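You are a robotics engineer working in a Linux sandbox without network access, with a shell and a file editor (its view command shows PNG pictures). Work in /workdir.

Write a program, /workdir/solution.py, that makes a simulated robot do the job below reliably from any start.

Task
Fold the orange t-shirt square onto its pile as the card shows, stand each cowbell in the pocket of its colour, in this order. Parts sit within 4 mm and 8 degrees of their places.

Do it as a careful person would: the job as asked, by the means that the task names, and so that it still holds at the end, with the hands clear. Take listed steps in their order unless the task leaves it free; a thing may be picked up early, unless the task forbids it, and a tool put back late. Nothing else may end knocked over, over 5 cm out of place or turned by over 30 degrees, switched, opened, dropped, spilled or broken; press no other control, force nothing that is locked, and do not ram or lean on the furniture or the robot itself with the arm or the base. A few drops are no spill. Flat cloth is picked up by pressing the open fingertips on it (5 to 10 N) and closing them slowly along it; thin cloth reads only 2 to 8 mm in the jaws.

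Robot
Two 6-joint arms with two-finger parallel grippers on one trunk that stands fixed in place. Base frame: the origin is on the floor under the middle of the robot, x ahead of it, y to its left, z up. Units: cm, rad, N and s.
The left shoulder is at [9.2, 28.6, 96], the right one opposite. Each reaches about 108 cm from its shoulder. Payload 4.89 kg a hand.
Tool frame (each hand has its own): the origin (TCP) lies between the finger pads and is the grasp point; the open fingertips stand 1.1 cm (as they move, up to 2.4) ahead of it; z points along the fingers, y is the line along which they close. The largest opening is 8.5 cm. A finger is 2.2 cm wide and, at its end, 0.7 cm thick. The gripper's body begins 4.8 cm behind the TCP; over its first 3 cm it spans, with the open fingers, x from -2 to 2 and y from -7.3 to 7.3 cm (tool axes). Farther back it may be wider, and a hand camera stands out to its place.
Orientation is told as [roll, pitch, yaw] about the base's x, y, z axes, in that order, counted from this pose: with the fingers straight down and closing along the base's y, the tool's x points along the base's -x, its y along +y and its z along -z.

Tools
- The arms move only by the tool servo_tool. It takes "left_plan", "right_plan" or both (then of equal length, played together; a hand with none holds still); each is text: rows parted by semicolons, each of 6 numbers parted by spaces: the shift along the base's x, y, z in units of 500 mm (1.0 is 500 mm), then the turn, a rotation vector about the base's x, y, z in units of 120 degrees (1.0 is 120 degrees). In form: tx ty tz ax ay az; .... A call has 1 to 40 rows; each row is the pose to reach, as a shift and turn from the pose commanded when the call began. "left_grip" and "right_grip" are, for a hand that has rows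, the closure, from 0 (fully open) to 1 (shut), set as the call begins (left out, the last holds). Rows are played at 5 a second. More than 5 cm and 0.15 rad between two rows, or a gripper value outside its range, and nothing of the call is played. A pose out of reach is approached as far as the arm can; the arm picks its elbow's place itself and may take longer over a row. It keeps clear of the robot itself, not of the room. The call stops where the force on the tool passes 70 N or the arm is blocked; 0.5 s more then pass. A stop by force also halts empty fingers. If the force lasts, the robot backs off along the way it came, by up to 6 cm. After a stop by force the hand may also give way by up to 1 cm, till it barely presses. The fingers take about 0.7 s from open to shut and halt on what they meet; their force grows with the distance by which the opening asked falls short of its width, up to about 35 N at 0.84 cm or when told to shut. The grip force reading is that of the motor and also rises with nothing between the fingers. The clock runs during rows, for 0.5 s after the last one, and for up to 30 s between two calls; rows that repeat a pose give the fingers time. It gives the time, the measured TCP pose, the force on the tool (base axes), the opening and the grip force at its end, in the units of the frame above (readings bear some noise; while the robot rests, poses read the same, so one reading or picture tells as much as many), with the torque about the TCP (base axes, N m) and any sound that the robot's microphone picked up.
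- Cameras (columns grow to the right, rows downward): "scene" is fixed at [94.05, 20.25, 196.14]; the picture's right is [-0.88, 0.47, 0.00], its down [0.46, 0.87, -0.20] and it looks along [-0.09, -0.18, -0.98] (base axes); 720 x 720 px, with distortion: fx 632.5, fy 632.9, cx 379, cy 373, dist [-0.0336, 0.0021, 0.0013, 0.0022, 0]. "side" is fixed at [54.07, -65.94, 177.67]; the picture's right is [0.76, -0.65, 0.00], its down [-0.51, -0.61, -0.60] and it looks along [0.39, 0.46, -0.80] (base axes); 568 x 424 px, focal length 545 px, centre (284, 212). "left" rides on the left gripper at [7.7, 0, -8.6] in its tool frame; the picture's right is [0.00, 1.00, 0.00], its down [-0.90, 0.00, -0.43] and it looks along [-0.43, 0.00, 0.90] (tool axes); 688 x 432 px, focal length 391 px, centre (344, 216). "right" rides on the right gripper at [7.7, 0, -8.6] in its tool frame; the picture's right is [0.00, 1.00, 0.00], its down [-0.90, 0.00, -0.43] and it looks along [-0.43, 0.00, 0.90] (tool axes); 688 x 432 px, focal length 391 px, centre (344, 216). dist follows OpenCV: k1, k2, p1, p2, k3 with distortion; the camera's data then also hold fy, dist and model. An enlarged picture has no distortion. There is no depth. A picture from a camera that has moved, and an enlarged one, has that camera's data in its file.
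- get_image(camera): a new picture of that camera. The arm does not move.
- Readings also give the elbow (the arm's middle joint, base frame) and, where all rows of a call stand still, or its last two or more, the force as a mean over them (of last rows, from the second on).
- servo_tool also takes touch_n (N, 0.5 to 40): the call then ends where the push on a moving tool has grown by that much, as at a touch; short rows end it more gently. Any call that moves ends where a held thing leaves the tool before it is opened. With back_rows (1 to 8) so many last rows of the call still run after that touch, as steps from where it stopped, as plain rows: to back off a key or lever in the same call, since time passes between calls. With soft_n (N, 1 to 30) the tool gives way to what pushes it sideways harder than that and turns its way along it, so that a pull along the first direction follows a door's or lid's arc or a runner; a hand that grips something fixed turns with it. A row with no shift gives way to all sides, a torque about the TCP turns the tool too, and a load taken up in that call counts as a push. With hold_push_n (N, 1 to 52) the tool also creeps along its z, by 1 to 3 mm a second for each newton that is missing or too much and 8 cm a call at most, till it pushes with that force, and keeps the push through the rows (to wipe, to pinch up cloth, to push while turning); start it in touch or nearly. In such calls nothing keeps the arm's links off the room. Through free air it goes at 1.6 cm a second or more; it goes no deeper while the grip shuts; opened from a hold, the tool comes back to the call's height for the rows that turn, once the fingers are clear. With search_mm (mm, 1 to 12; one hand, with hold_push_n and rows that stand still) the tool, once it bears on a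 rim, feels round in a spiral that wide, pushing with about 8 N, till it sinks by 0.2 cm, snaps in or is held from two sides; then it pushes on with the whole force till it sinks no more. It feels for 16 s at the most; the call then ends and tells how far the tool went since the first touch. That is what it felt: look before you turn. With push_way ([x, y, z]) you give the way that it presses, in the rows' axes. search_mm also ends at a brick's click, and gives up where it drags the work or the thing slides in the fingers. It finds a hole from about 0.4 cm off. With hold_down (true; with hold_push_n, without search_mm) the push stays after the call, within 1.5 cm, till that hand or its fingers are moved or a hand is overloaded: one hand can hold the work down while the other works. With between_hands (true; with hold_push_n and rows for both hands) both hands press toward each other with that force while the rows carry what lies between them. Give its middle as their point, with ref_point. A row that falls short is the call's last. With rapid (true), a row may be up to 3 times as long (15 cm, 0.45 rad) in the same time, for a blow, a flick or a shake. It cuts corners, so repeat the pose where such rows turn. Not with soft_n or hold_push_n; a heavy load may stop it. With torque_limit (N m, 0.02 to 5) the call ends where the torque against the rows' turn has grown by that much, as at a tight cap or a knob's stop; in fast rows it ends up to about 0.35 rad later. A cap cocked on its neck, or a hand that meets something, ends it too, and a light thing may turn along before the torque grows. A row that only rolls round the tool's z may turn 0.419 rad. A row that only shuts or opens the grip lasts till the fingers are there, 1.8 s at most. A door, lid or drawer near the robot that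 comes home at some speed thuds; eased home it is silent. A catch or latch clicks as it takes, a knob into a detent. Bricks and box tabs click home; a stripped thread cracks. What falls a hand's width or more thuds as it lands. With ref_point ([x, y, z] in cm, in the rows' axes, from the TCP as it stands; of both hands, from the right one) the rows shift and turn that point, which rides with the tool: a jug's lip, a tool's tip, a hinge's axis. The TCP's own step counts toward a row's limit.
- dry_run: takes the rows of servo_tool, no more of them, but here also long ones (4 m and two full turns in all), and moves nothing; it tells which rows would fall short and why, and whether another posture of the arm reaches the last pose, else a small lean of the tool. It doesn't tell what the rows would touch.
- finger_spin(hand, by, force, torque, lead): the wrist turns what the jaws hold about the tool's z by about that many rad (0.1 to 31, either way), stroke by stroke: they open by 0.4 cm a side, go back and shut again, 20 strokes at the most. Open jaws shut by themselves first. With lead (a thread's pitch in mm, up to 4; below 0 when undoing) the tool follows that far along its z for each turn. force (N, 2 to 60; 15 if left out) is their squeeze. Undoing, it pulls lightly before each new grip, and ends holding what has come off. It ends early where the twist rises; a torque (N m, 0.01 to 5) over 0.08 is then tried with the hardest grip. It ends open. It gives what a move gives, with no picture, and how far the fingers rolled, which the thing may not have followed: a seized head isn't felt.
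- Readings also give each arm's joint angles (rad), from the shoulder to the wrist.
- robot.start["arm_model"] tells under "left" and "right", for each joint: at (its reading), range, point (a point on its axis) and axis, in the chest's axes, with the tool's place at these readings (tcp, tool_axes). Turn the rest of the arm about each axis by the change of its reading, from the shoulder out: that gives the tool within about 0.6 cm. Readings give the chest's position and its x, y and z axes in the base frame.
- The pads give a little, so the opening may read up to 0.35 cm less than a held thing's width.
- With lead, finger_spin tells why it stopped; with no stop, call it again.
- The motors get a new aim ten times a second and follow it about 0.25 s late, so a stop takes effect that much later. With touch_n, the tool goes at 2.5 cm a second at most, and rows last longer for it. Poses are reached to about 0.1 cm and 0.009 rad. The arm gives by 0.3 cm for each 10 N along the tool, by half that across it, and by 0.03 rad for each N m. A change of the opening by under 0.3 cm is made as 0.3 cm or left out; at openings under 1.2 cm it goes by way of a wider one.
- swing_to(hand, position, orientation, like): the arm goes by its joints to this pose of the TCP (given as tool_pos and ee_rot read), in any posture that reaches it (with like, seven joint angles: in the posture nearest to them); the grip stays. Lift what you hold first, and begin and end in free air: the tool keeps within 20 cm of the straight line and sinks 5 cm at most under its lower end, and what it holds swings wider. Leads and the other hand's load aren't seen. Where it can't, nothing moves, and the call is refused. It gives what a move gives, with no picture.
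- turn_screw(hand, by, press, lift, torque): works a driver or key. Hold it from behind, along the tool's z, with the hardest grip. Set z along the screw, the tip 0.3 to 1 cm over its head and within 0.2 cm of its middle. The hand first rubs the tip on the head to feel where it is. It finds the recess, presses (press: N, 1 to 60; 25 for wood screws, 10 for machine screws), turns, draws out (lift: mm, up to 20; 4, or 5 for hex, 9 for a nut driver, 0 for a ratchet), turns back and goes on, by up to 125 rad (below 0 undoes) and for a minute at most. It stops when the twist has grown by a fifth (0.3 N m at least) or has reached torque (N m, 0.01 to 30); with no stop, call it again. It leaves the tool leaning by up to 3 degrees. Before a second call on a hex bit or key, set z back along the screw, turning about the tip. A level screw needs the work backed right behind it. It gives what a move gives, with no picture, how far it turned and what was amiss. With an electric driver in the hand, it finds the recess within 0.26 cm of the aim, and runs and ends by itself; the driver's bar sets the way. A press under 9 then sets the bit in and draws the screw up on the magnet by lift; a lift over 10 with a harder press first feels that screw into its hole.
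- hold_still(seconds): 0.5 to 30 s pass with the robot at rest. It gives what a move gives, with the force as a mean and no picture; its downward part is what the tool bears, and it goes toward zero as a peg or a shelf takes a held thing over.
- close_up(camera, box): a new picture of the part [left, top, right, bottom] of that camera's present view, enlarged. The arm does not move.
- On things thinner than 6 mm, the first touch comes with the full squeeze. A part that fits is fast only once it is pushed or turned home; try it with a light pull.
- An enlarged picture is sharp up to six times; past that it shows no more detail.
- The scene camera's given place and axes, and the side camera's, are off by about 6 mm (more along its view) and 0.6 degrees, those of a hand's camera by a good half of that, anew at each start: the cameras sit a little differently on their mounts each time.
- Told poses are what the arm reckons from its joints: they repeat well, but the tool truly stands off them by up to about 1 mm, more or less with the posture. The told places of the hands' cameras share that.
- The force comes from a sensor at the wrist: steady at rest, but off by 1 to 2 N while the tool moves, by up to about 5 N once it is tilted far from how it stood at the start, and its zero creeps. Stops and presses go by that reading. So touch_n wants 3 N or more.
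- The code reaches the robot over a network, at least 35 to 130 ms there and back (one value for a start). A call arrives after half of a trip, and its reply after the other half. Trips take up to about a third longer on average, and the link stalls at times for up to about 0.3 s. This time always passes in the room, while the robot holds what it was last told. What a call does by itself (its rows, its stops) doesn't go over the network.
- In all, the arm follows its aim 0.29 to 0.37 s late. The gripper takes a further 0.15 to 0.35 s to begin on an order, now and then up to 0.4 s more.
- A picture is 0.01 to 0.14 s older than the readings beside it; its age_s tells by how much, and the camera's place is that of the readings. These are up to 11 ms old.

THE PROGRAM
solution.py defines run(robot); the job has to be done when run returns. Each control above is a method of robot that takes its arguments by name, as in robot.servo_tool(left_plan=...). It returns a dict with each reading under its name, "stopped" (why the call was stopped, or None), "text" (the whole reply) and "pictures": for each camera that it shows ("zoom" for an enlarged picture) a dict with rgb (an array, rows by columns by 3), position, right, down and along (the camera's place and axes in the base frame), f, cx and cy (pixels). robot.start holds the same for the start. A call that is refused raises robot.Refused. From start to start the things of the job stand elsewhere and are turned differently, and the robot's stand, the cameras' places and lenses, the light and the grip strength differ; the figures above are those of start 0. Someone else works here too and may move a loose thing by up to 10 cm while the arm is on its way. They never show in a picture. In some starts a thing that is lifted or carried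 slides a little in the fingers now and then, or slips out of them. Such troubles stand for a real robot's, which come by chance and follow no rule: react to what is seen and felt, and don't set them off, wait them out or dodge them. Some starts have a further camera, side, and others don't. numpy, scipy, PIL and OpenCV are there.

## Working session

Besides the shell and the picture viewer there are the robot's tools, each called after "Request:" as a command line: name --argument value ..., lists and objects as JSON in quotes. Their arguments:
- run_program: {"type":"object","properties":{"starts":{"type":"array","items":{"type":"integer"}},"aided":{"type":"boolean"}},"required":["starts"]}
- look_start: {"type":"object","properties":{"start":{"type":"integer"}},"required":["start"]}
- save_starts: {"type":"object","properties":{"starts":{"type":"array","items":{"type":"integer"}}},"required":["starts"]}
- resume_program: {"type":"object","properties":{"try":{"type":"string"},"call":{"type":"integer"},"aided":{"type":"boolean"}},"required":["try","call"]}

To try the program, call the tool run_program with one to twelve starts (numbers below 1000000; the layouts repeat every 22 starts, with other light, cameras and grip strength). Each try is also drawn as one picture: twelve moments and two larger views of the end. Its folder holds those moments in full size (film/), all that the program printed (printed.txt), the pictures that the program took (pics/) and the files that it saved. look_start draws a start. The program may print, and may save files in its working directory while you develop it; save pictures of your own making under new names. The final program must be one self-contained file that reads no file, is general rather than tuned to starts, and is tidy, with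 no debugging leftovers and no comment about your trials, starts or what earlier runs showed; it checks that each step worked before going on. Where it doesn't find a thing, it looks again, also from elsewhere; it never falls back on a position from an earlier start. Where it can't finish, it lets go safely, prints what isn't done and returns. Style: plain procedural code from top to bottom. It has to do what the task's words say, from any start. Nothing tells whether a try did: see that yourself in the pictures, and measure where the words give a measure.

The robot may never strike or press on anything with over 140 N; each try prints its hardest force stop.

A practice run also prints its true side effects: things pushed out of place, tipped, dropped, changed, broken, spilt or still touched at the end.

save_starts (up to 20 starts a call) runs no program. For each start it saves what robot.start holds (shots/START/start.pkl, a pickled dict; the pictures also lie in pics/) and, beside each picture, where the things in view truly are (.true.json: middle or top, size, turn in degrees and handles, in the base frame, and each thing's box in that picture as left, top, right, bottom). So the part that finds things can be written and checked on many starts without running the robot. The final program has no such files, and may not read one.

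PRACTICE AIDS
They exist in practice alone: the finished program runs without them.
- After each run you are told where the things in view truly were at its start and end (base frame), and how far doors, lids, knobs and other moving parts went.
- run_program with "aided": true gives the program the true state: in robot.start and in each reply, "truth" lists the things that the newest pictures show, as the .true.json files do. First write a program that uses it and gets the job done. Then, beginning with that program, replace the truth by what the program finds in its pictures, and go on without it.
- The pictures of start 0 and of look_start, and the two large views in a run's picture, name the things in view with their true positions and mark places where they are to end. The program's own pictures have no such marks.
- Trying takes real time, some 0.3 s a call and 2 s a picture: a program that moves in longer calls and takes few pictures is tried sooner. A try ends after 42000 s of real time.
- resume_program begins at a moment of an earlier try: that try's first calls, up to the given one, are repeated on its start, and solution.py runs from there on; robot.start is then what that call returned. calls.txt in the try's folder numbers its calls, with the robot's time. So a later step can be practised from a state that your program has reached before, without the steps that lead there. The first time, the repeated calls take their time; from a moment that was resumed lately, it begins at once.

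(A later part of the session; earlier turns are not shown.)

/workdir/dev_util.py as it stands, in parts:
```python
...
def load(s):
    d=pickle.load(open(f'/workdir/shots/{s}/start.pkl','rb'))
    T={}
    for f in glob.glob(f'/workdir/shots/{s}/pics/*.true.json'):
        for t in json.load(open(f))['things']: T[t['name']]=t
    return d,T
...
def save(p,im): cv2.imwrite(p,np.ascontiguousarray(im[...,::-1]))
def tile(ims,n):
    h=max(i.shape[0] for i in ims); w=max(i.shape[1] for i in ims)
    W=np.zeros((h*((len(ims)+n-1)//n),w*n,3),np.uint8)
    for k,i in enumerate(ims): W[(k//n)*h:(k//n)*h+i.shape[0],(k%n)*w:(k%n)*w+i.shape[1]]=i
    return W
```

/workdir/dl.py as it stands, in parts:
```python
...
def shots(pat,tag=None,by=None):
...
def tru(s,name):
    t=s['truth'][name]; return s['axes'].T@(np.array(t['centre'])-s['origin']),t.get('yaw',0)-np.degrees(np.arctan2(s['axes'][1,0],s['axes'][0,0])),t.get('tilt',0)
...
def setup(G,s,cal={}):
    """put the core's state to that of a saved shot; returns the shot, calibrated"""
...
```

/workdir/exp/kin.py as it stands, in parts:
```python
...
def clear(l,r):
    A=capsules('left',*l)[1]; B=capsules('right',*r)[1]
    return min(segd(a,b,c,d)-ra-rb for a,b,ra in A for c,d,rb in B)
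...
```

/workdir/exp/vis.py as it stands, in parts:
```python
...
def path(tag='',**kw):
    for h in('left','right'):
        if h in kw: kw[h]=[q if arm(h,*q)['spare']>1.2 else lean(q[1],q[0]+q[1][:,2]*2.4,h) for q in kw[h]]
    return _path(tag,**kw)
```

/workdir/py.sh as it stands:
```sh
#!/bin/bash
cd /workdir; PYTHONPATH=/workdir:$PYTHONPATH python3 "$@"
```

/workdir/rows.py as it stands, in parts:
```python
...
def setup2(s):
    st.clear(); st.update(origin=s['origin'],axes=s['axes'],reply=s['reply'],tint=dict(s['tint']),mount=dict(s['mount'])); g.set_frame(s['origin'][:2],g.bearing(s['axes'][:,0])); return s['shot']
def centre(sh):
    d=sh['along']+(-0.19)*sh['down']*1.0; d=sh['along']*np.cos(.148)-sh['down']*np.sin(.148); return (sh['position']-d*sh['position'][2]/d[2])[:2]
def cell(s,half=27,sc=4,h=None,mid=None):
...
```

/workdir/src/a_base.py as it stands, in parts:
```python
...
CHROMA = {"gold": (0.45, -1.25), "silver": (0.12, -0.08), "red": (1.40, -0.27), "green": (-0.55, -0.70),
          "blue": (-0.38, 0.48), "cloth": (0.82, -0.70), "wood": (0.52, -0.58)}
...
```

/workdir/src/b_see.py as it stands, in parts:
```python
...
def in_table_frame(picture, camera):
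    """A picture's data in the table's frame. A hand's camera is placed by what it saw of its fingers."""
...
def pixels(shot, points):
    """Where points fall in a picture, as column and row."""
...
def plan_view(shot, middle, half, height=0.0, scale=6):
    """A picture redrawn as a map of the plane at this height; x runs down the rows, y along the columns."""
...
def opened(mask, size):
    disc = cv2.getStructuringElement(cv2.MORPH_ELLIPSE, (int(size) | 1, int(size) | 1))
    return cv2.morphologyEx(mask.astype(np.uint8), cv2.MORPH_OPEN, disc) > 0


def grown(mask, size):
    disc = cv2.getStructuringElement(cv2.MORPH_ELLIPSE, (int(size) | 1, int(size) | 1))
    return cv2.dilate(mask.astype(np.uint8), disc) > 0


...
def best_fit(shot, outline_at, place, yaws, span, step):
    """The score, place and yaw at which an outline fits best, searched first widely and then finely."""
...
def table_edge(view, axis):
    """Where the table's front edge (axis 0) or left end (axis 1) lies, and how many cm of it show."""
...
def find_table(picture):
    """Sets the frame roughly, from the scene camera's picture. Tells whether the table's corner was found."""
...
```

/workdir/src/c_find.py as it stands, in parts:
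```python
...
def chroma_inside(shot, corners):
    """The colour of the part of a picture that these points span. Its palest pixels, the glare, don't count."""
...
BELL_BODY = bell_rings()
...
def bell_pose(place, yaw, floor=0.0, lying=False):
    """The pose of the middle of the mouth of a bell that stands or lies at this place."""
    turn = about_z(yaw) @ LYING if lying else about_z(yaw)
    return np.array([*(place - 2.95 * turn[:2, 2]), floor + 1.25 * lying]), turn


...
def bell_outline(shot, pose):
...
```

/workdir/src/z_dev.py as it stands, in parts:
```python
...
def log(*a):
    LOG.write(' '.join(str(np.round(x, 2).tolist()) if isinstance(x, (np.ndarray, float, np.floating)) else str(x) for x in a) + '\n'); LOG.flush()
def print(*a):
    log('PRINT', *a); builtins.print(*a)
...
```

View /workdir/tmp/a.jpg

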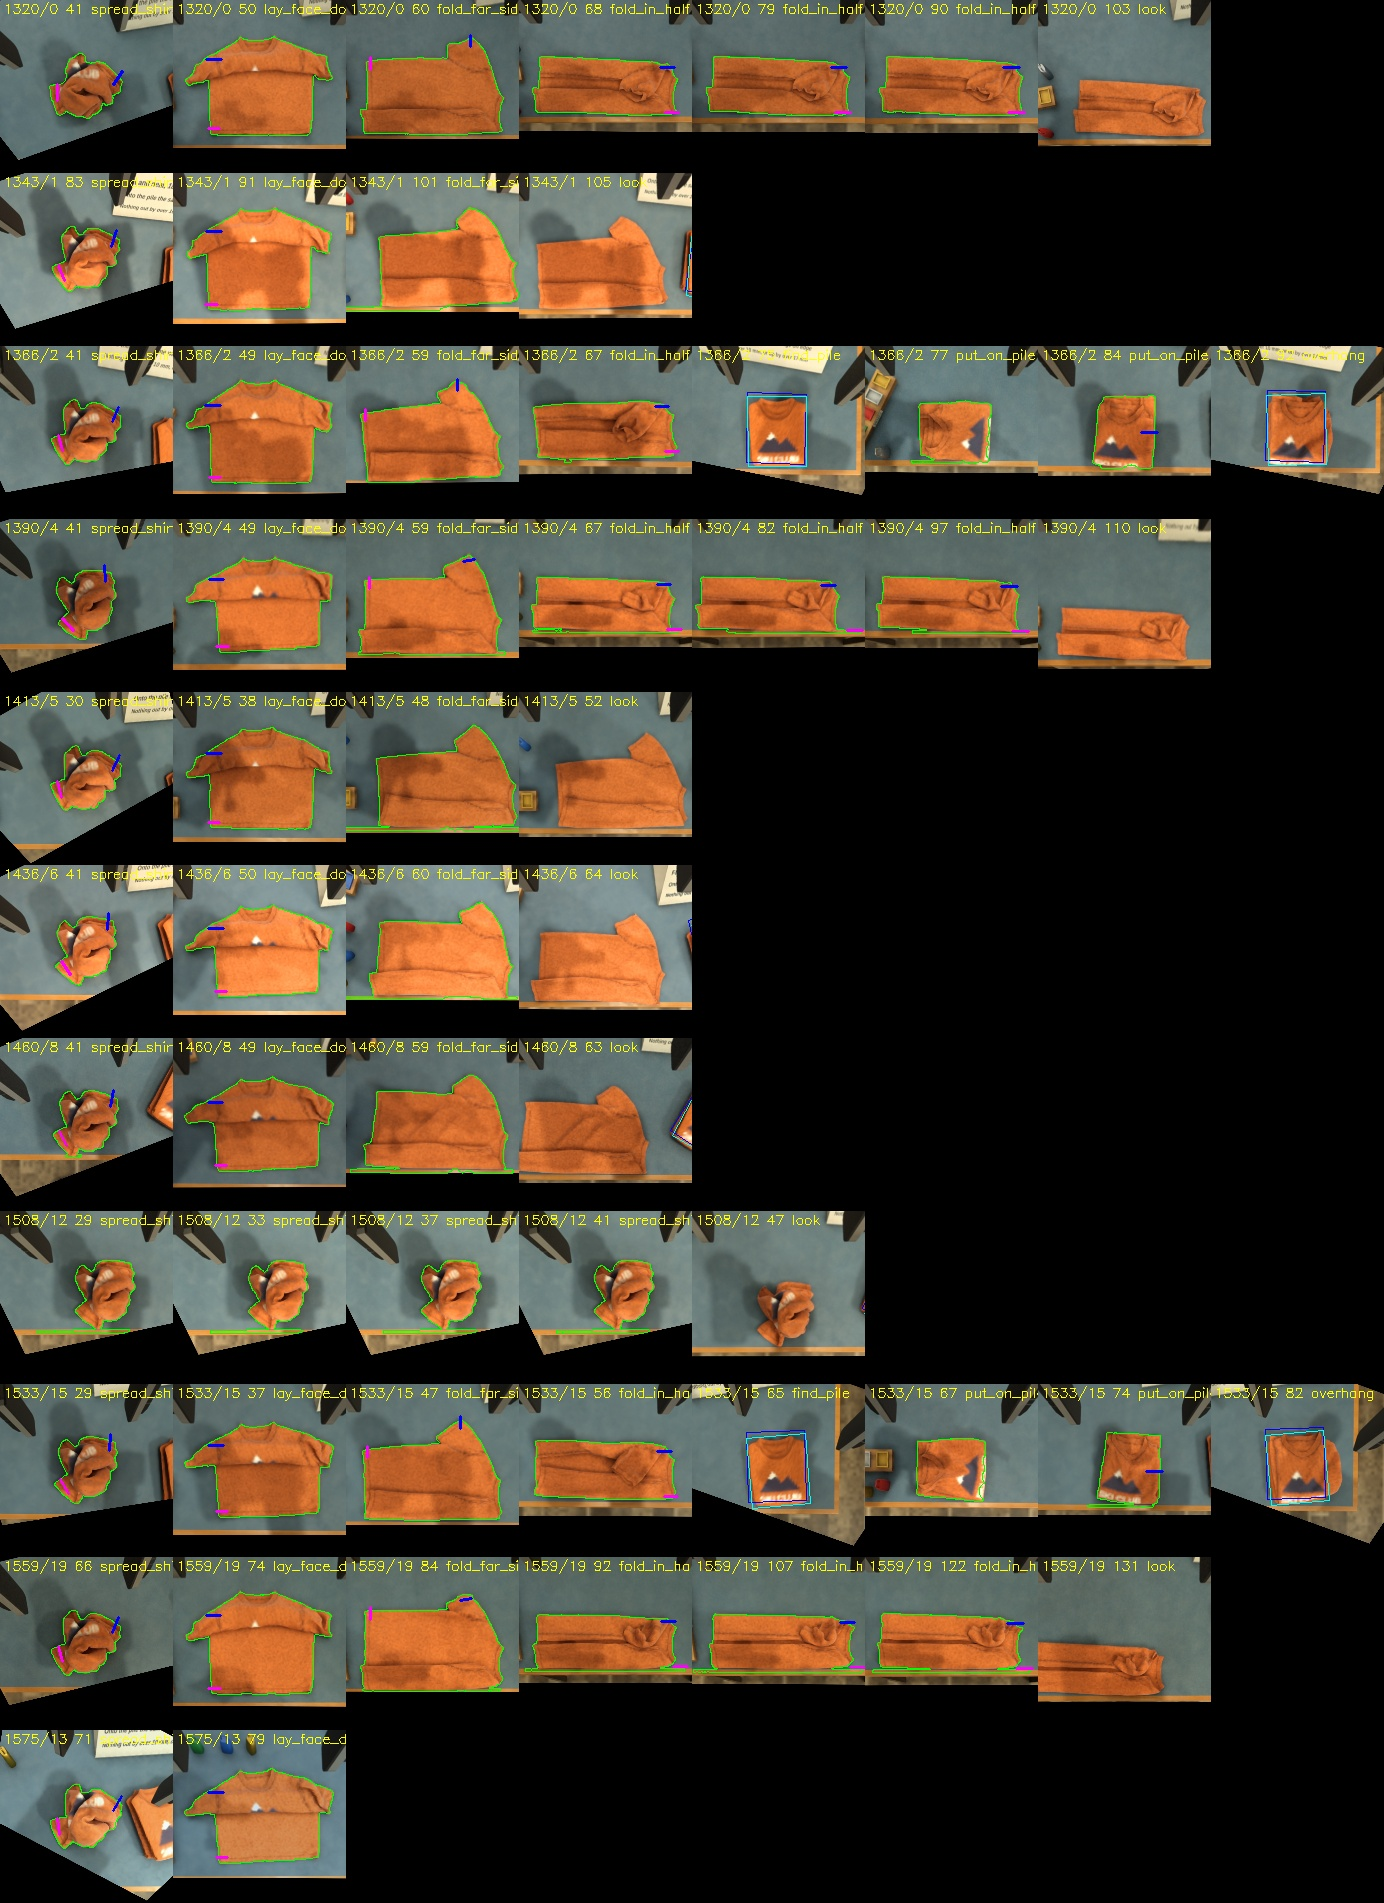

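```bash
cd /workdir && cat > tmp/t_rim.py <<'E'
from rows import *
for s in shots('015*'):
    if 'outline' not in s and 'survey_cloth' not in s['by'] and 'first_survey' not in s['by']: continue
    sh=setup2(s); c=centre(sh); v=g.plan_view(sh,(6,c[1]),(10,30),0.0,6); X=v['places'][...,0]; ch=v['chroma']
    ins=[]
    for k in (0,1,2):
        v2=g.plan_view(sh,(1,c[1]+(k-1)*22),(5,8),0.0,8); e,l=g.table_edge(v2,0); ins.append(round(float(e),2) if l>5 else None)
    rim=v['seen']&(X>0.3)&(X<1.3); cl=v['seen']&(X>5)&(ch[...,0]>0.45)&(ch[...,1]<-.3)
    if rim.sum()<10: continue
    p=lambda m,i:np.round(np.percentile(ch[m][:,i],[5,50,95]),2).tolist() if m.sum()>10 else None
    print(s['start'],s['n'],sh['camera'][0],'%4.0f'%c[1],ins,'rim',p(rim,0),p(rim,1),'cloth',p(cl,0),p(cl,1))
E
./py.sh tmp/t_rim.py | awk 'NR%2==0 || /^1508|^1343/' | head -50; grep -A9 'collar\|fold_in_half' runs/015_start1320/log.txt | grep '^0[67]' | cut -c1-200 | head -14; grep -A60 OVERHANG runs/015_start1533/log.txt | grep -v '^[0-9]' | cut -c1-200 | head -12
```

```text
1320 4 r  -80 [0.53, 0.4, 0.3] rim [0.47, 0.56, 0.61] [-0.97, -0.77, -0.49] cloth [0.49, 0.77, 0.97] [-0.96, -0.69, -0.34]
1320 60 l  -59 [0.13, None, 0.08] rim [0.45, 0.57, 0.65] [-0.96, -0.77, -0.44] cloth [0.76, 0.81, 0.87] [-0.86, -0.79, -0.68]
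1320 79 l  -59 [0.17, None, 0.01] rim [0.45, 0.56, 0.63] [-0.96, -0.75, -0.46] cloth [0.75, 0.83, 0.91] [-0.87, -0.79, -0.62]
1343 2 l  -24 [-0.48, -0.29, -0.15] rim [0.23, 0.45, 0.55] [-0.87, -0.55, -0.24] cloth [0.45, 0.55, 0.88] [-1.18, -0.67, -0.39]
1343 6 r  -57 [None, -0.05, -0.03] rim [0.42, 0.52, 0.58] [-0.91, -0.75, -0.44] cloth [0.46, 0.72, 1.08] [-1.09, -0.72, -0.46]
1343 8 l  -12 [-0.01, 0.14, None] rim [0.28, 0.45, 0.54] [-0.81, -0.54, -0.29] cloth [0.45, 0.52, 0.59] [-0.88, -0.65, -0.48]
1343 10 r  -81 [-0.1, -0.0, 0.01] rim [0.22, 0.5, 0.59] [-0.91, -0.68, -0.27] cloth [0.51, 0.72, 0.86] [-0.93, -0.72, -0.35]
1343 91 r  -53 [-0.08, -0.07, 0.06] rim [0.35, 0.5, 0.61] [-0.92, -0.7, -0.45] cloth [0.59, 0.8, 0.83] [-0.79, -0.75, -0.61]
1343 101 r  -53 [-0.04, None, 0.08] rim [0.42, 0.51, 0.64] [-0.93, -0.7, -0.44] cloth [0.62, 0.8, 0.86] [-0.81, -0.76, -0.6]
1366 2 l  -24 [0.49, 0.6, None] rim [0.35, 0.49, 0.58] [-0.85, -0.54, -0.37] cloth [0.45, 0.48, 0.76] [-0.87, -0.52, -0.41]
1366 49 r  -52 [-0.24, -0.17, -0.1] rim [0.19, 0.54, 0.62] [-0.93, -0.64, -0.09] cloth [0.78, 0.85, 0.87] [-0.83, -0.8, -0.74]
1366 67 r  -52 [-0.76, None, -0.15] rim [0.25, 0.56, 0.65] [-0.95, -0.71, -0.15] cloth [0.77, 0.85, 0.96] [-0.87, -0.79, -0.65]
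1366 84 r  -59 [-0.79, None, -0.29] rim [0.15, 0.56, 0.62] [-0.91, -0.68, -0.06] cloth [0.76, 0.85, 0.98] [-0.86, -0.79, -0.52]
1390 4 r  -80 [0.19, 0.2, 0.14] rim [0.44, 0.57, 0.62] [-0.95, -0.72, -0.41] cloth [0.56, 0.79, 0.9] [-0.9, -0.7, -0.37]
1390 49 l  -53 [-0.05, -0.05, -0.11] rim [0.47, 0.57, 0.64] [-1.0, -0.75, -0.46] cloth [0.68, 0.8, 0.88] [-0.83, -0.78, -0.63]
1390 67 l  -53 [0.01, None, -0.06] rim [0.48, 0.59, 0.67] [-0.99, -0.77, -0.42] cloth [0.76, 0.82, 0.91] [-0.85, -0.77, -0.61]
1390 97 l  -53 [0.02, None, -0.1] rim [0.48, 0.59, 0.67] [-1.01, -0.77, -0.44] cloth [0.75, 0.82, 0.92] [-0.87, -0.78, -0.61]
1413 4 r  -80 [0.26, 0.26, 0.25] rim [0.44, 0.52, 0.59] [-0.92, -0.64, -0.44] cloth [0.54, 0.83, 0.95] [-0.97, -0.81, -0.36]
1413 38 l  -57 [-0.25, -0.16, -0.04] rim [0.4, 0.52, 0.59] [-0.91, -0.64, -0.39] cloth [0.6, 0.78, 0.84] [-0.81, -0.77, -0.69]
1436 2 l  -24 [-0.79, -0.7, -0.66] rim [0.1, 0.37, 0.54] [-0.83, -0.41, -0.07] cloth [0.49, 0.53, 0.68] [-0.82, -0.73, -0.58]
1436 41 r  -60 [None, 0.27, 0.37] rim [0.4, 0.51, 0.55] [-0.89, -0.71, -0.45] cloth [0.54, 0.71, 0.88] [-0.8, -0.66, -0.42]
1436 60 l  -53 [-0.04, None, 0.08] rim [0.36, 0.5, 0.58] [-0.86, -0.6, -0.32] cloth [0.61, 0.73, 0.81] [-0.78, -0.71, -0.6]
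1460 4 r  -80 [0.07, 0.1, 0.14] rim [0.44, 0.57, 0.62] [-0.91, -0.74, -0.43] cloth [0.55, 0.79, 0.88] [-0.93, -0.69, -0.37]
1460 49 l  -47 [-0.03, 0.05, 0.18] rim [0.4, 0.55, 0.61] [-0.94, -0.71, -0.38] cloth [0.77, 0.8, 0.84] [-0.82, -0.78, -0.69]
1508 2 l  -24 [-0.96, -0.92, -0.85] rim [0.02, 0.32, 0.55] [-0.83, -0.35, -0.0] cloth [0.49, 0.74, 0.91] [-0.94, -0.75, -0.44]
1508 4 r  -80 [0.45, 0.4, 0.35] rim [0.41, 0.53, 0.59] [-0.95, -0.71, -0.41] cloth [0.56, 0.7, 0.82] [-0.78, -0.63, -0.42]
1508 29 r  -58 [None, 0.39, 0.29] rim [0.46, 0.53, 0.6] [-0.91, -0.72, -0.55] cloth [0.62, 0.77, 0.93] [-0.87, -0.72, -0.41]
1508 31 r  -80 [0.45, 0.45, 0.42] rim [0.39, 0.54, 0.59] [-0.94, -0.73, -0.43] cloth [0.53, 0.67, 0.82] [-0.77, -0.62, -0.43]
1508 33 r  -58 [None, 0.4, 0.29] rim [0.46, 0.53, 0.6] [-0.9, -0.71, -0.55] cloth [0.6, 0.77, 0.92] [-0.85, -0.71, -0.41]
1508 35 r  -80 [0.45, 0.44, 0.45] rim [0.42, 0.53, 0.6] [-0.94, -0.71, -0.42] cloth [0.56, 0.7, 0.82] [-0.77, -0.62, -0.42]
1508 37 r  -58 [None, 0.39, 0.31] rim [0.46, 0.53, 0.59] [-0.9, -0.7, -0.54] cloth [0.6, 0.77, 0.92] [-0.85, -0.71, -0.41]
1508 39 r  -80 [0.45, 0.36, 0.34] rim [0.38, 0.53, 0.59] [-0.94, -0.71, -0.41] cloth [0.54, 0.67, 0.81] [-0.77, -0.62, -0.43]
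1508 41 r  -58 [None, 0.39, 0.27] rim [0.47, 0.53, 0.6] [-0.91, -0.71, -0.56] cloth [0.62, 0.77, 0.93] [-0.86, -0.71, -0.41]
1508 43 r  -80 [0.45, 0.43, 0.4] rim [0.43, 0.53, 0.6] [-0.95, -0.71, -0.44] cloth [0.56, 0.7, 0.82] [-0.77, -0.62, -0.42]
1533 2 l  -24 [-0.63, -0.46, -0.3] rim [0.29, 0.5, 0.61] [-0.89, -0.54, -0.2] cloth [0.46, 0.49, 0.73] [-0.88, -0.55, -0.45]
1533 29 r  -71 [None, None, 0.05] rim [0.56, 0.59, 0.61] [-0.94, -0.83, -0.71] cloth [0.68, 0.83, 1.06] [-0.93, -0.77, -0.45]
1533 47 r  -54 [0.01, None, 0.22] rim [0.47, 0.57, 0.65] [-0.92, -0.71, -0.45] cloth [0.78, 0.85, 0.89] [-0.83, -0.79, -0.68]
1533 67 l  -45 [-0.26, None, 0.07] rim [0.37, 0.54, 0.62] [-0.91, -0.68, -0.31] cloth [0.48, 0.8, 0.92] [-1.07, -0.73, -0.44]
1559 2 l  -24 [-0.42, -0.42, -0.42] rim [0.36, 0.51, 0.6] [-0.9, -0.57, -0.36] cloth [0.46, 0.62, 0.98] [-0.88, -0.71, -0.47]
1559 74 l  -44 [0.01, -0.05, -0.05] rim [0.48, 0.56, 0.62] [-0.93, -0.75, -0.48] cloth [0.63, 0.8, 0.87] [-0.83, -0.78, -0.62]
1559 92 l  -44 [0.02, None, -0.0] rim [0.5, 0.58, 0.63] [-0.94, -0.76, -0.48] cloth [0.72, 0.83, 0.95] [-0.89, -0.79, -0.59]
1559 122 l  -44 [0.02, None, -0.01] rim [0.5, 0.58, 0.63] [-0.94, -0.76, -0.48] cloth [0.72, 0.82, 0.94] [-0.87, -0.78, -0.6]
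1575 4 r  -80 [0.2, 0.2, 0.2] rim [0.39, 0.5, 0.57] [-0.88, -0.68, -0.39] cloth [0.5, 0.64, 0.87] [-0.83, -0.65, -0.38]
1575 79 l  -45 [0.26, 0.22, 0.26] rim [0.38, 0.46, 0.54] [-0.75, -0.57, -0.35] cloth [0.63, 0.7, 0.75] [-0.7, -0.65, -0.59]
069 travel<pinch<pinch t=172.3 real=2104  ['left hand out of reach, approached as far as the arm can: row 8 (row 8: the arm would meet the other arm; short by 1.0 cm and 0.017 rad)'] | l [4.1, -73.6, 
070 travel<pinch<pinch t=176.8 real=2114   | l [-13.3, 2.2, 27.2] F[0.3, 0.6, -0.6] w4.20 g0
071 travel<pinch<pinch t=179.1 real=2119   | r [-13.3, -100.1, 27.2] F[1.2, 0.5, -0.2] w4.20 g0
072 <genexpr><travel<pinch t=184.6 real=2131   | l [3.1, -78.6, 6.5] F[-1.3, 1.3, 0.3] w4.20 g0
073 <genexpr><travel<pinch t=188.1 real=2141   | r [17.2, -77.4, 6.2] F[0.5, -0.3, 0.3] w4.20 g0
074 pinch<pinch<fold_in_half t=189.8 real=2166   | l [3.1, -78.8, 0.9] F[-1.5, 2.0, 7.6] w4.24 g0 | r [17.2, -77.4, 0.4] F[-1.2, 0.4, 5.5] w4.20 g0
075 pinch<pinch<fold_in_half t=192.3 real=2229   | l [3.2, -78.8, 0.6] F[-0.2, -0.1, 4.2] w0.00 g30 | r [17.3, -77.3, 0.4] F[0.9, 0.9, 6.7] w0.40 g36
076 let_go<pinch<pinch t=195.0 real=2296   | l [3.2, -78.7, 0.8] F[-1.4, 3.1, 3.1] w3.00 g0 | r [17.2, -77.4, 0.4] F[0.8, -0.2, 1.4] w3.00 g0
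077 let_go<pinch<pinch t=196.5 real=2313   | l [0.7, -79.1, 11.8] F[-0.9, 1.9, -0.6] w3.00 g0 | r [16.5, -77.9, 12.3] F[0.2, -0.3, -0.9] w3.00 g0
078 travel<look<look_at_shirt t=199.8 real=2321   | l [6.7, -58.9, 34.2] F[-0.2, 0.4, -1.0] w8.53 g0 | r [-13.3, -100.1, 27.0] F[0.8, 0.0, -0.2] w3.00 g0
OVERHANG [0.41, -0.13, 1.02, 4.55] pile0 [15.4, -102.0, 1.0] 2 pile1 [14.1, -102.7, 3.1] 5 {'centre': [12.8, -104.7, 5.6], 'corners': [[2.5, -97.0, 5.6], [7.0, -115.1, 3.9], [22.1, -112.5, 5.0], [23.3
SURVEY board [14.62, -13.95] -0.32 sil[5.0, -5.1] gol[4.9, -19.6] blu[4.7, -12.1] gre[32.8, -22.7] red[7.0, -24.9] seated 0
SURVEY board [14.58, -18.72] -0.0 sil[4.9, -5.0] gol[4.9, -19.6] blu[4.7, -12.1] gre[32.8, -22.7] red[6.9, -24.8] seated 0
PICK gold ('left', 0, 2.5, [14.6, -29.5])
HELD gold fit-exp [-0.1, -0.0, -0.1] swing 0.0 true-exp [-0.03, -0.07, -0.33] tilt 1 true-fit [0.07, -0.07, -0.23] board true-fit [-0.07, -0.05, -0.0]
LOWER -0.4
CARRIED gold True {'into_pocket': True}
SURVEY board [14.61, -18.69] -0.0 gol[14.6, -29.5] sil[4.9, -5.0] gre[32.8, -22.7] blu[4.7, -12.1] red[6.9, -24.9] seated 1
PICK silver None
CARRIED silver False {'into_pocket': True}
SURVEY board [14.58, -18.68] -0.0 gol[14.6, -29.5] sil[5.0, -5.1] gre[32.8, -22.7] blu[4.7, -12.1] red[6.9, -24.9] seated 1
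PICK silver None
```

```bash
cd /workdir && cat exp/kin.py | head -48; cat > tmp/t_rim.py <<'E'
from rows import *
seen=set()
for s in shots('015*'):
    if 'outline' not in s or 'spread' in s['by']: continue
    if (s['start'],s['shot']['camera']) in seen: continue
    seen.add((s['start'],s['shot']['camera']))
    sh=setup2(s); c=centre(sh); v=g.plan_view(sh,(10,c[1]),(20,30),0.0,6); X=v['places'][...,0]; ch=v['chroma']; hue=ch[...,0]+ch[...,1]*.33
    rim=v['seen']&(X>0.3)&(X<1.1); cl=g.opened(v['seen']&(X>5)&(ch[...,0]>0.45)&(ch[...,1]<-.3),5); cl&=~g.grown(~cl,5); fl=v['seen']&(X<-1)
    p=lambda m:np.round(np.percentile(hue[m],[1,5,50,95,99]),2).tolist() if m.sum()>10 else None
    print(s['start'],s['n'],sh['camera'][0],'rim',p(rim),'cloth',p(cl),'floor',p(fl)[3:])
E
./py.sh tmp/t_rim.py; ls runs/015_start1484/pics;  python3 - <<'E'
import sys; sys.path.insert(0,'/workdir')
from dl import *
ims=[cv2.imread(f)[...,::-1] for f in sorted(glob.glob('/workdir/runs/015_start1484/pics/*scene.png'))]
ims+= [cv2.resize(s['shot']['rgb'],(720,452)) for s in shots('015_start1533') if s['by'].startswith('pick_bell')][2:4]
save('/workdir/tmp/a.jpg',tile([cv2.copyMakeBorder(np.ascontiguousarray(i),0,720-len(i),0,0,0) for i in ims],4)[::1,::1])
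E
```

```text
BASE={'left':np.array([6.,42,96]),'right':np.array([6.,-42,96])}
SIDE={'left':1.,'right':-1.}
UP=np.array([0,0,1.])
def arm(h,p,R):
    s=SIDE[h]; z=R[:,2]; W=p-24.2*z; d=W-BASE[h]; rho=np.hypot(d[0],d[1])
    phi=np.arctan2(d[1],d[0])+s*np.arcsin(min(1,13.4/rho))
    u=np.array([np.cos(phi),np.sin(phi),0]); v=np.array([-u[1],u[0],0])
    a=np.cross(z,v); sn=np.linalg.norm(a); a/=sn
    W2=W-10*a; e=W2-BASE[h]; eu,ez=e@u,e[2]; D=np.hypot(eu,ez)
    c=np.clip((42.5**2+D*D-39.2**2)/(2*42.5*D),-1,1); el=np.arctan2(ez,eu)+np.arccos(c)
    E=BASE[h]+42.5*(np.cos(el)*u+np.sin(el)*UP)
    q6=np.arctan2(-R[:,1]@a,-R[:,0]@a)
    W1=W2+s*12.7*v
    return dict(spare=81.65-D,q6=q6,sn=sn,W=W,W2=W2,W1=W1,E=E-s*.7*v,Eu=E-s*13.8*v,Sh=BASE[h]-s*13.8*v,phi=phi,v=v,a=a)
def capsules(h,p,R,w=0):
    k=arm(h,p,R); z=R[:,2]; cam=p+R@[7.7,0,-9.5]; y=R[:,1]*(w/2+.5)
    return k,[(k['Sh'],k['Eu'],5.8),(k['Eu'],k['E'],6),(k['E'],k['W1'],4.3),(k['W1'],k['W2'],4.6),(k['W2'],k['W'],4.6),(k['W']-5*z,p-13*z,4.4),(p-13*z,p-8*z,4.4),(p-5*z-y,p-5*z+y,2.4),(p-2*z,p+1.2*z,1.2),(cam,cam,2.8)]
def segd(a,b,c,d):
    t=np.linspace(0,1,12)[:,None]; P=a+(b-a)*t; e=d-c; u=np.clip((P-c)@e/max(e@e,1e-9),0,1)[:,None]
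    return np.linalg.norm(P-c-u*e,axis=1).min()
def clear(l,r):
    A=capsules('left',*l)[1]; B=capsules('right',*r)[1]
    return min(segd(a,b,c,d)-ra-rb for a,b,ra in A for c,d,rb in B)
def audit(plans):
    n=len(next(iter(plans.values()))); P={h:plans.get(h,[S[h]]*n) for h in SIDE}; out=''
    for h in plans:
        K=[capsules(h,*q) for q in P[h]]
        out+=' %s: spare %.1f q6 %.1f..%.1f sn %.2f low %.1f'%(h[0],min(k['spare'] for k,c in K),min(k['q6'] for k,c in K),max(k['q6'] for k,c in K),min(k['sn'] for k,c in K),min(min(a[2],b[2])-r for k,c in K for a,b,r in c[:8]+c[9:])-74)
    return out+' clear %.1f'%min(clear(l,r) for l,r in zip(P['left'],P['right']))
_play=play
def play(plans,tag='',**kw):
    if os.environ.get('MOCK'): print('  AUDIT',tag,len(next(iter(plans.values()))),audit(plans))
    return _play(plans,tag,**kw)
000_left.json
000_left.png
000_right.json
000_right.png
000_scene.json
000_scene.png
000_side.json
000_side.png
002_scene.json
002_scene.pngTraceback (most recent call last):
  File "/workdir/tmp/t_rim.py", line 10, in <module>
    print(s['start'],s['n'],sh['camera'][0],'rim',p(rim),'cloth',p(cl),'floor',p(fl)[3:])
                                                                               ~~~~~^^^^
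TypeError: 'NoneType' object is not subscriptable
```

View /workdir/tmp/a.jpg

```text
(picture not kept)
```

```bash
cd /workdir && sed -i "s/p(fl)\[3:\]/(p(fl) or [])[3:]/" tmp/t_rim.py && ./py.sh tmp/t_rim.py; cat > tmp/t_col.py <<'E'
from rows import *
import itertools
D=[]
for pat in ('012*','014*','015*'):
  for s in shots(pat):
    if s['shot']['camera']=='scene': continue
    sh=setup(G,s) if pat=='012*' else setup2(s)
    if sh['camera'] not in st['tint']: continue
    for c in g.COLOURS:
        if c+' cowbell' not in s['truth']: continue
        p,yaw,tilt=tru(s,c+' cowbell')
        if tilt>5 or p[2]>5: continue
        uv=g.pixels(sh,p)
        if not(25<uv[0]<663 and 25<uv[1]<(400 if abs(uv[0]-344)<110 else 255)): continue
        sc,pl,yw=g.best_fit(sh,lambda at,y:g.bell_outline(sh,g.bell_pose(at,y,p[2]-2.9)),p[:2],yaw+np.array([-5,0,5.]),.8,.2)
        if sc<.42: continue
        pose=g.bell_pose(pl,yw,p[2]-2.9); T=lambda P:P@pose[1].T+pose[0]
        core=T(g.BELL_BODY*(.7,.7,.8)+(0,0,.6)); crown=T(g.BELL_BODY[-24:]*(.85,.85,1))
        def px(P):
            m=np.zeros(sh['rgb'].shape[:2],np.uint8); cv2.fillConvexPoly(m,cv2.convexHull(g.pixels(sh,P).astype(np.int32)),1); r=sh['rgb'][m>0]+3.; return np.log(r[:,::2]/r[:,1:2])-st['tint'][sh['camera']]
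        D.append((c,g.chroma_inside(sh,core),np.median(px(core),0),np.median(px(crown),0),px(core),s['start'],s['n']))
pickle.dump(D,open('tmp/col.pkl','wb'))
im=[]
for k in (1,2,3):
    o=np.full((600,600,3),255,np.uint8); P=lambda q:(int(200+q[0]*200),int(180-q[1]*200))
    for d in D: cv2.circle(o,P(d[k]),2,dict(gold=(200,160,0),silver=(0,0,0),red=(255,0,0),green=(0,160,0),blue=(0,0,255))[d[0]],-1)
    for n,q in g.CHROMA.items(): cv2.drawMarker(o,P(q),(255,0,255))
    im.append(o)
save('tmp/a.jpg',tile(im,3)); print(len(D))
E
./py.sh tmp/t_col.py
```

```text
1320 50 l rim [0.28, 0.29, 0.31, 0.34, 0.36] cloth [0.49, 0.51, 0.54, 0.6, 0.63] floor []
1343 91 r rim [0.16, 0.2, 0.27, 0.32, 0.33] cloth [0.37, 0.4, 0.55, 0.59, 0.63] floor []
1366 49 r rim [0.24, 0.27, 0.31, 0.34, 0.35] cloth [0.5, 0.52, 0.57, 0.61, 0.64] floor []
1366 77 l rim [0.25, 0.28, 0.32, 0.35, 0.37] cloth [0.28, 0.3, 0.55, 0.64, 0.69] floor [0.24, 0.25]
1390 49 l rim [0.3, 0.31, 0.33, 0.35, 0.35] cloth [0.32, 0.53, 0.55, 0.61, 0.67] floor []
1413 38 l rim [0.27, 0.28, 0.3, 0.32, 0.32] cloth [0.48, 0.51, 0.53, 0.63, 0.68] floor []
1436 50 l rim [0.2, 0.21, 0.27, 0.28, 0.29] cloth [0.37, 0.39, 0.48, 0.58, 0.62] floor []
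1460 49 l rim [0.26, 0.27, 0.31, 0.32, 0.33] cloth [0.51, 0.52, 0.55, 0.61, 0.65] floor []
1533 37 r rim [0.3, 0.3, 0.32, 0.34, 0.35] cloth [0.34, 0.53, 0.58, 0.63, 0.66] floor []
1533 67 l rim [0.25, 0.27, 0.32, 0.33, 0.34] cloth [0.1, 0.31, 0.57, 0.65, 0.69] floor [0.23, 0.24]
1559 74 l rim [0.3, 0.3, 0.32, 0.34, 0.34] cloth [0.51, 0.53, 0.55, 0.61, 0.65] floor []
1575 79 l rim None cloth [0.33, 0.46, 0.51, 0.57, 0.62] floor []Traceback (most recent call last):
  File "/workdir/tmp/t_col.py", line 7, in <module>
    sh=setup(G,s) if pat=='012*' else setup2(s)
       ~~~~~^^^^^
  File "/workdir/dl.py", line 33, in setup
    st['reply']=sv['reply']; G['note_mount'](h,p2); G['note_tint'](sv['shot'],(30,-60),(28,58)); cal[k]=(st['mount'][h],st['tint'][h]); st['reply']=s['reply']
                                                    ~~~~~~~~~~~~~~^^^^^^^^^^^^^^^^^^^^^^^^^^^^^
  File "core", line 301, in note_tint
    return _quantile_unchecked(
        a, q, axis, out, overwrite_input, method, keepdims, weights)
    return _ureduce(a,
                    func=_quantile_ureduce_func,
    ...<5 lines>...
                    overwrite_input=overwrite_input,
                    method=method)
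    r = func(a, **kwargs)
    result = _quantile(arr,
                       quantiles=q,
    ...<2 lines>...
                       out=out,
                       weights=wgt)
    slices_having_nans = np.isnan(arr[-1, ...])
                                  ~~~^^^^^^^^^
IndexError: index -1 is out of bounds for axis 0 with size 0
```

View /workdir/tmp/a.jpg

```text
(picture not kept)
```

```bash
cd /workdir && sed -i "s/^    sh=setup(G,s) if pat=='012\*' else setup2(s)/    try: sh=setup(G,s) if pat=='012*' else setup2(s)\n    except IndexError: continue/" tmp/t_col.py && ./py.sh tmp/t_col.py
```

```text
1241
```

View /workdir/tmp/a.jpg

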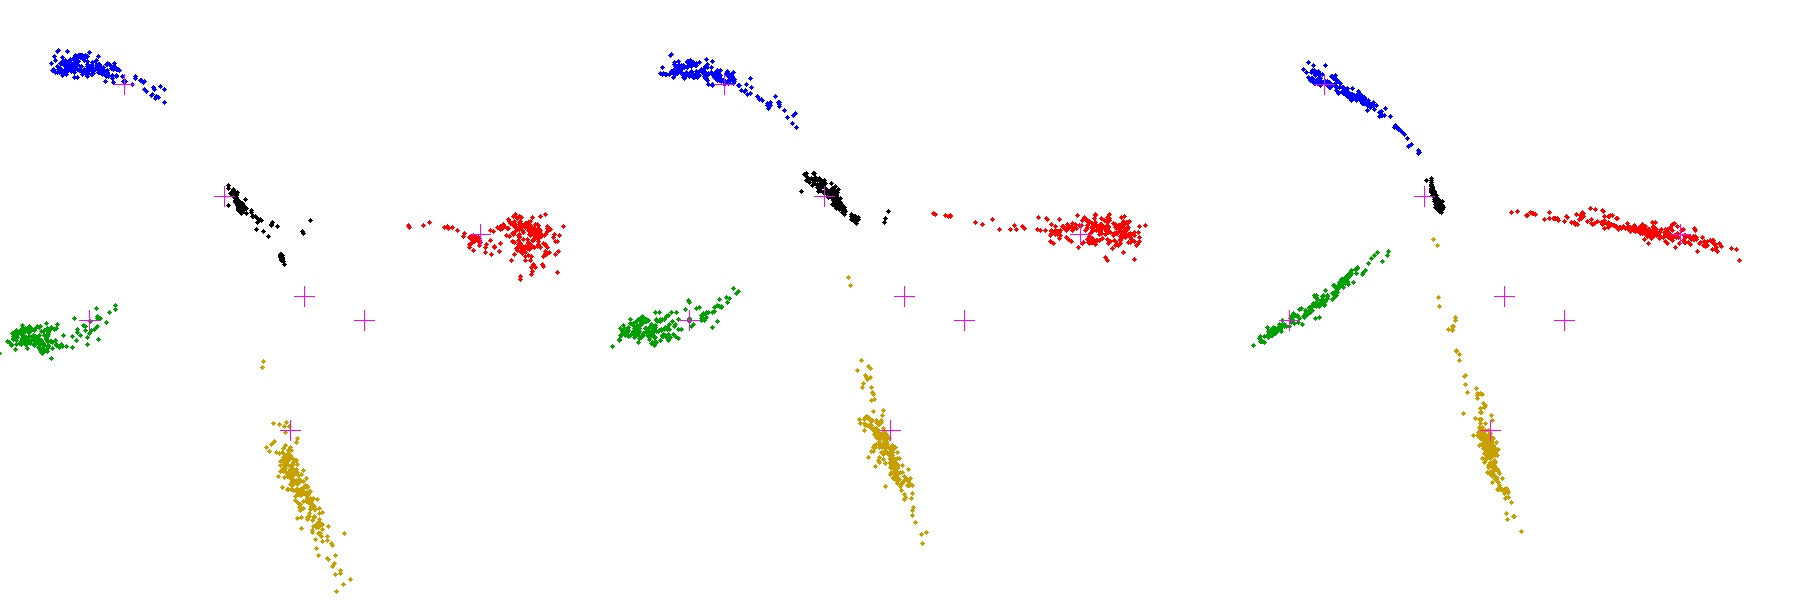

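```bash
cd /workdir && cat > tmp/t_tab.py <<'E'
from rows import *
import json
from dev_util import load
def pics():
    for k in range(40): d,T=load(k); yield k,d['pictures']['scene']
    for f in sorted(glob.glob('runs/01[2-9]*/pics/000_scene.json')):
        j=json.load(open(f)); j={k:np.array(v) if isinstance(v,list) else v for k,v in j.items()}; j['rgb']=cv2.imread(f[:-4]+'png')[...,::-1].copy(); yield int(f.split('start')[1].split('/')[0]),j
d0=load(0)[0]; out=[]
for k,p in pics():
    st.clear(); st.update(reply=d0,tint={},mount={})
    ok=g.find_table(p); sh=g.in_table_frame(p,'scene'); v=g.plan_view(sh,(34,-60),(45,75),scale=4)
    f,e=g.table_edge(v,0),g.table_edge(v,1); w=dict(v); 
    for n in('chroma','seen','light'): w[n]=v[n][:,::-1]
    w['places']=v['places'][:,::-1]*(1,-1); r=g.table_edge(w,1)
    out.append('%d/%d %s front %.0f left %.0f right %.0f@%.1f'%(k,k%22,'' if ok else 'FAIL',f[1],e[1],r[1],r[0]))
for i in range(0,len(out),4): print(' | '.join(out[i:i+4]))
E
cat runs/015_start1484/pics/000_scene.json | head -c 600; echo; ./py.sh tmp/t_tab.py
```

```text
{"position": [79.37, 11.18, 187.81], "right": [-0.9445, 0.3285, 0.0], "down": [0.3103, 0.8923, -0.328], "along": [-0.1077, -0.3098, -0.9447], "f": 708.5, "cx": 379.0, "cy": 373.0, "fy": 709.0, "dist": [-0.0336, 0.0021, 0.0013, 0.0022, 0], "model": "radial", "age_s": 0.04}
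0/0  front 110 left 56 right 55@123.8 | 1/1  front 100 left 62 right 25@123.8 | 2/2  front 72 left 61 right 38@122.8 | 3/3  front 119 left 62 right 43@123.0
4/4  front 106 left 65 right 45@123.4 | 5/5  front 77 left 66 right 25@124.2 | 6/6  front 116 left 56 right 54@124.1 | 7/7  front 87 left 62 right 44@123.8
8/8  front 60 left 52 right 21@123.7 | 9/9  front 86 left 48 right 13@123.1 | 10/10  front 82 left 57 right 45@123.5 | 11/11  front 70 left 65 right 34@123.6
12/12  front 102 left 62 right 49@123.3 | 13/13  front 119 left 63 right 62@123.2 | 14/14  front 103 left 40 right 44@122.7 | 15/15  front 58 left 63 right 64@123.3
16/16  front 112 left 53 right 39@123.8 | 17/17  front 102 left 51 right 34@124.9 | 18/18  front 72 left 62 right 36@123.3 | 19/19  front 108 left 62 right 42@122.5
20/20  front 85 left 65 right 47@122.8 | 21/21  front 64 left 63 right 49@122.5 | 22/0  front 107 left 61 right 62@124.0 | 23/1  front 48 left 53 right 26@123.7
24/2  front 78 left 62 right 53@123.5 | 25/3  front 112 left 62 right 48@124.1 | 26/4  front 72 left 59 right 21@123.2 | 27/5  front 67 left 65 right 23@122.5
28/6  front 89 left 62 right 60@124.0 | 29/7  front 68 left 61 right 44@123.1 | 30/8  front 94 left 54 right 42@123.2 | 31/9  front 72 left 44 right 14@124.2
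32/10  front 102 left 43 right 46@123.3 | 33/11  front 82 left 66 right 36@123.2 | 34/12  front 98 left 61 right 53@123.0 | 35/13  front 84 left 41 right 29@122.9
36/14  front 103 left 54 right 38@124.4 | 37/15  front 90 left 44 right 32@123.5 | 38/16  front 104 left 64 right 37@123.7 | 39/17  front 100 left 57 right 50@124.3
1100/0  front 108 left 61 right 59@122.9 | 1103/3  front 90 left 49 right 40@122.8 | 1104/4  front 116 left 65 right 48@123.6 | 1108/8  front 95 left 61 right 42@122.9
1110/10  front 115 left 60 right 57@125.4 | 1111/11  front 88 left 64 right 33@122.5 | 1113/13  front 101 left 58 right 46@124.8 | 1114/14  front 114 left 52 right 38@122.8
1116/16  front 112 left 54 right 40@123.6 | 1118/18  front 99 left 66 right 37@124.5 | 1119/19  front 91 left 61 right 42@123.6 | 1121/21  front 95 left 62 right 49@122.9
1122/0  front 98 left 61 right 49@124.0 | 1123/1  front 104 left 47 right 32@124.0 | 1125/3  front 95 left 60 right 46@123.3 | 1126/4  front 93 left 58 right 27@123.6
1130/8  front 85 left 62 right 18@123.2 | 1131/9  front 118 left 58 right 52@123.0 | 1132/10  front 85 left 61 right 56@123.5 | 1133/11  front 78 left 66 right 29@125.3
1135/13  front 117 left 63 right 44@123.2 | 1138/16  front 106 left 59 right 16@123.0 | 1141/19  front 109 left 63 right 46@123.5 | 1143/21  front 98 left 63 right 46@122.4
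1205/17  front 103 left 57 right 44@123.4 | 1320/0  front 80 left 56 right 26@124.8 | 1343/1  front 86 left 63 right 31@123.0 | 1366/2  front 63 left 52 right 22@124.5
1390/4  front 94 left 60 right 20@95.7 | 1413/5  front 99 left 66 right 53@124.5 | 1436/6  front 118 left 64 right 47@123.5 | 1460/8  front 100 left 47 right 32@123.0
1484/10 FAIL front 80 left 21 right 49@123.8 | 1508/12  front 64 left 54 right 26@123.3 | 1533/15  front 94 left 58 right 38@123.1 | 1559/19  front 114 left 62 right 43@124.7
1575/13  front 109 left 62 right 65@123.1
```

```bash
cd /workdir && python3 rows.py '015*' 6.5 fold_far_side 27 3 -n && cp tmp/a.jpg tmp/b.jpg && python3 - <<'E'
import sys; sys.path.insert(0,'/workdir'); sys.argv+=['-n']
from rows import *
ims=[]
for k in (1366,1533):
    S=[s for s in shots('015_start%d'%k) if any(w in s['by'] for w in('fold_in_half','put_on_pile','overhang'))and 'find_pile' not in s['by']]
    for s in S:
        ims.append(cell(s,17,13) if 'fold_in_half' not in s['by'] else cell(s,24.5,9.02))
ims=[cv2.resize(i,(443,443)) for i in ims]
save('tmp/a.jpg',tile(ims,4))
E
```

```text
(no output)
```

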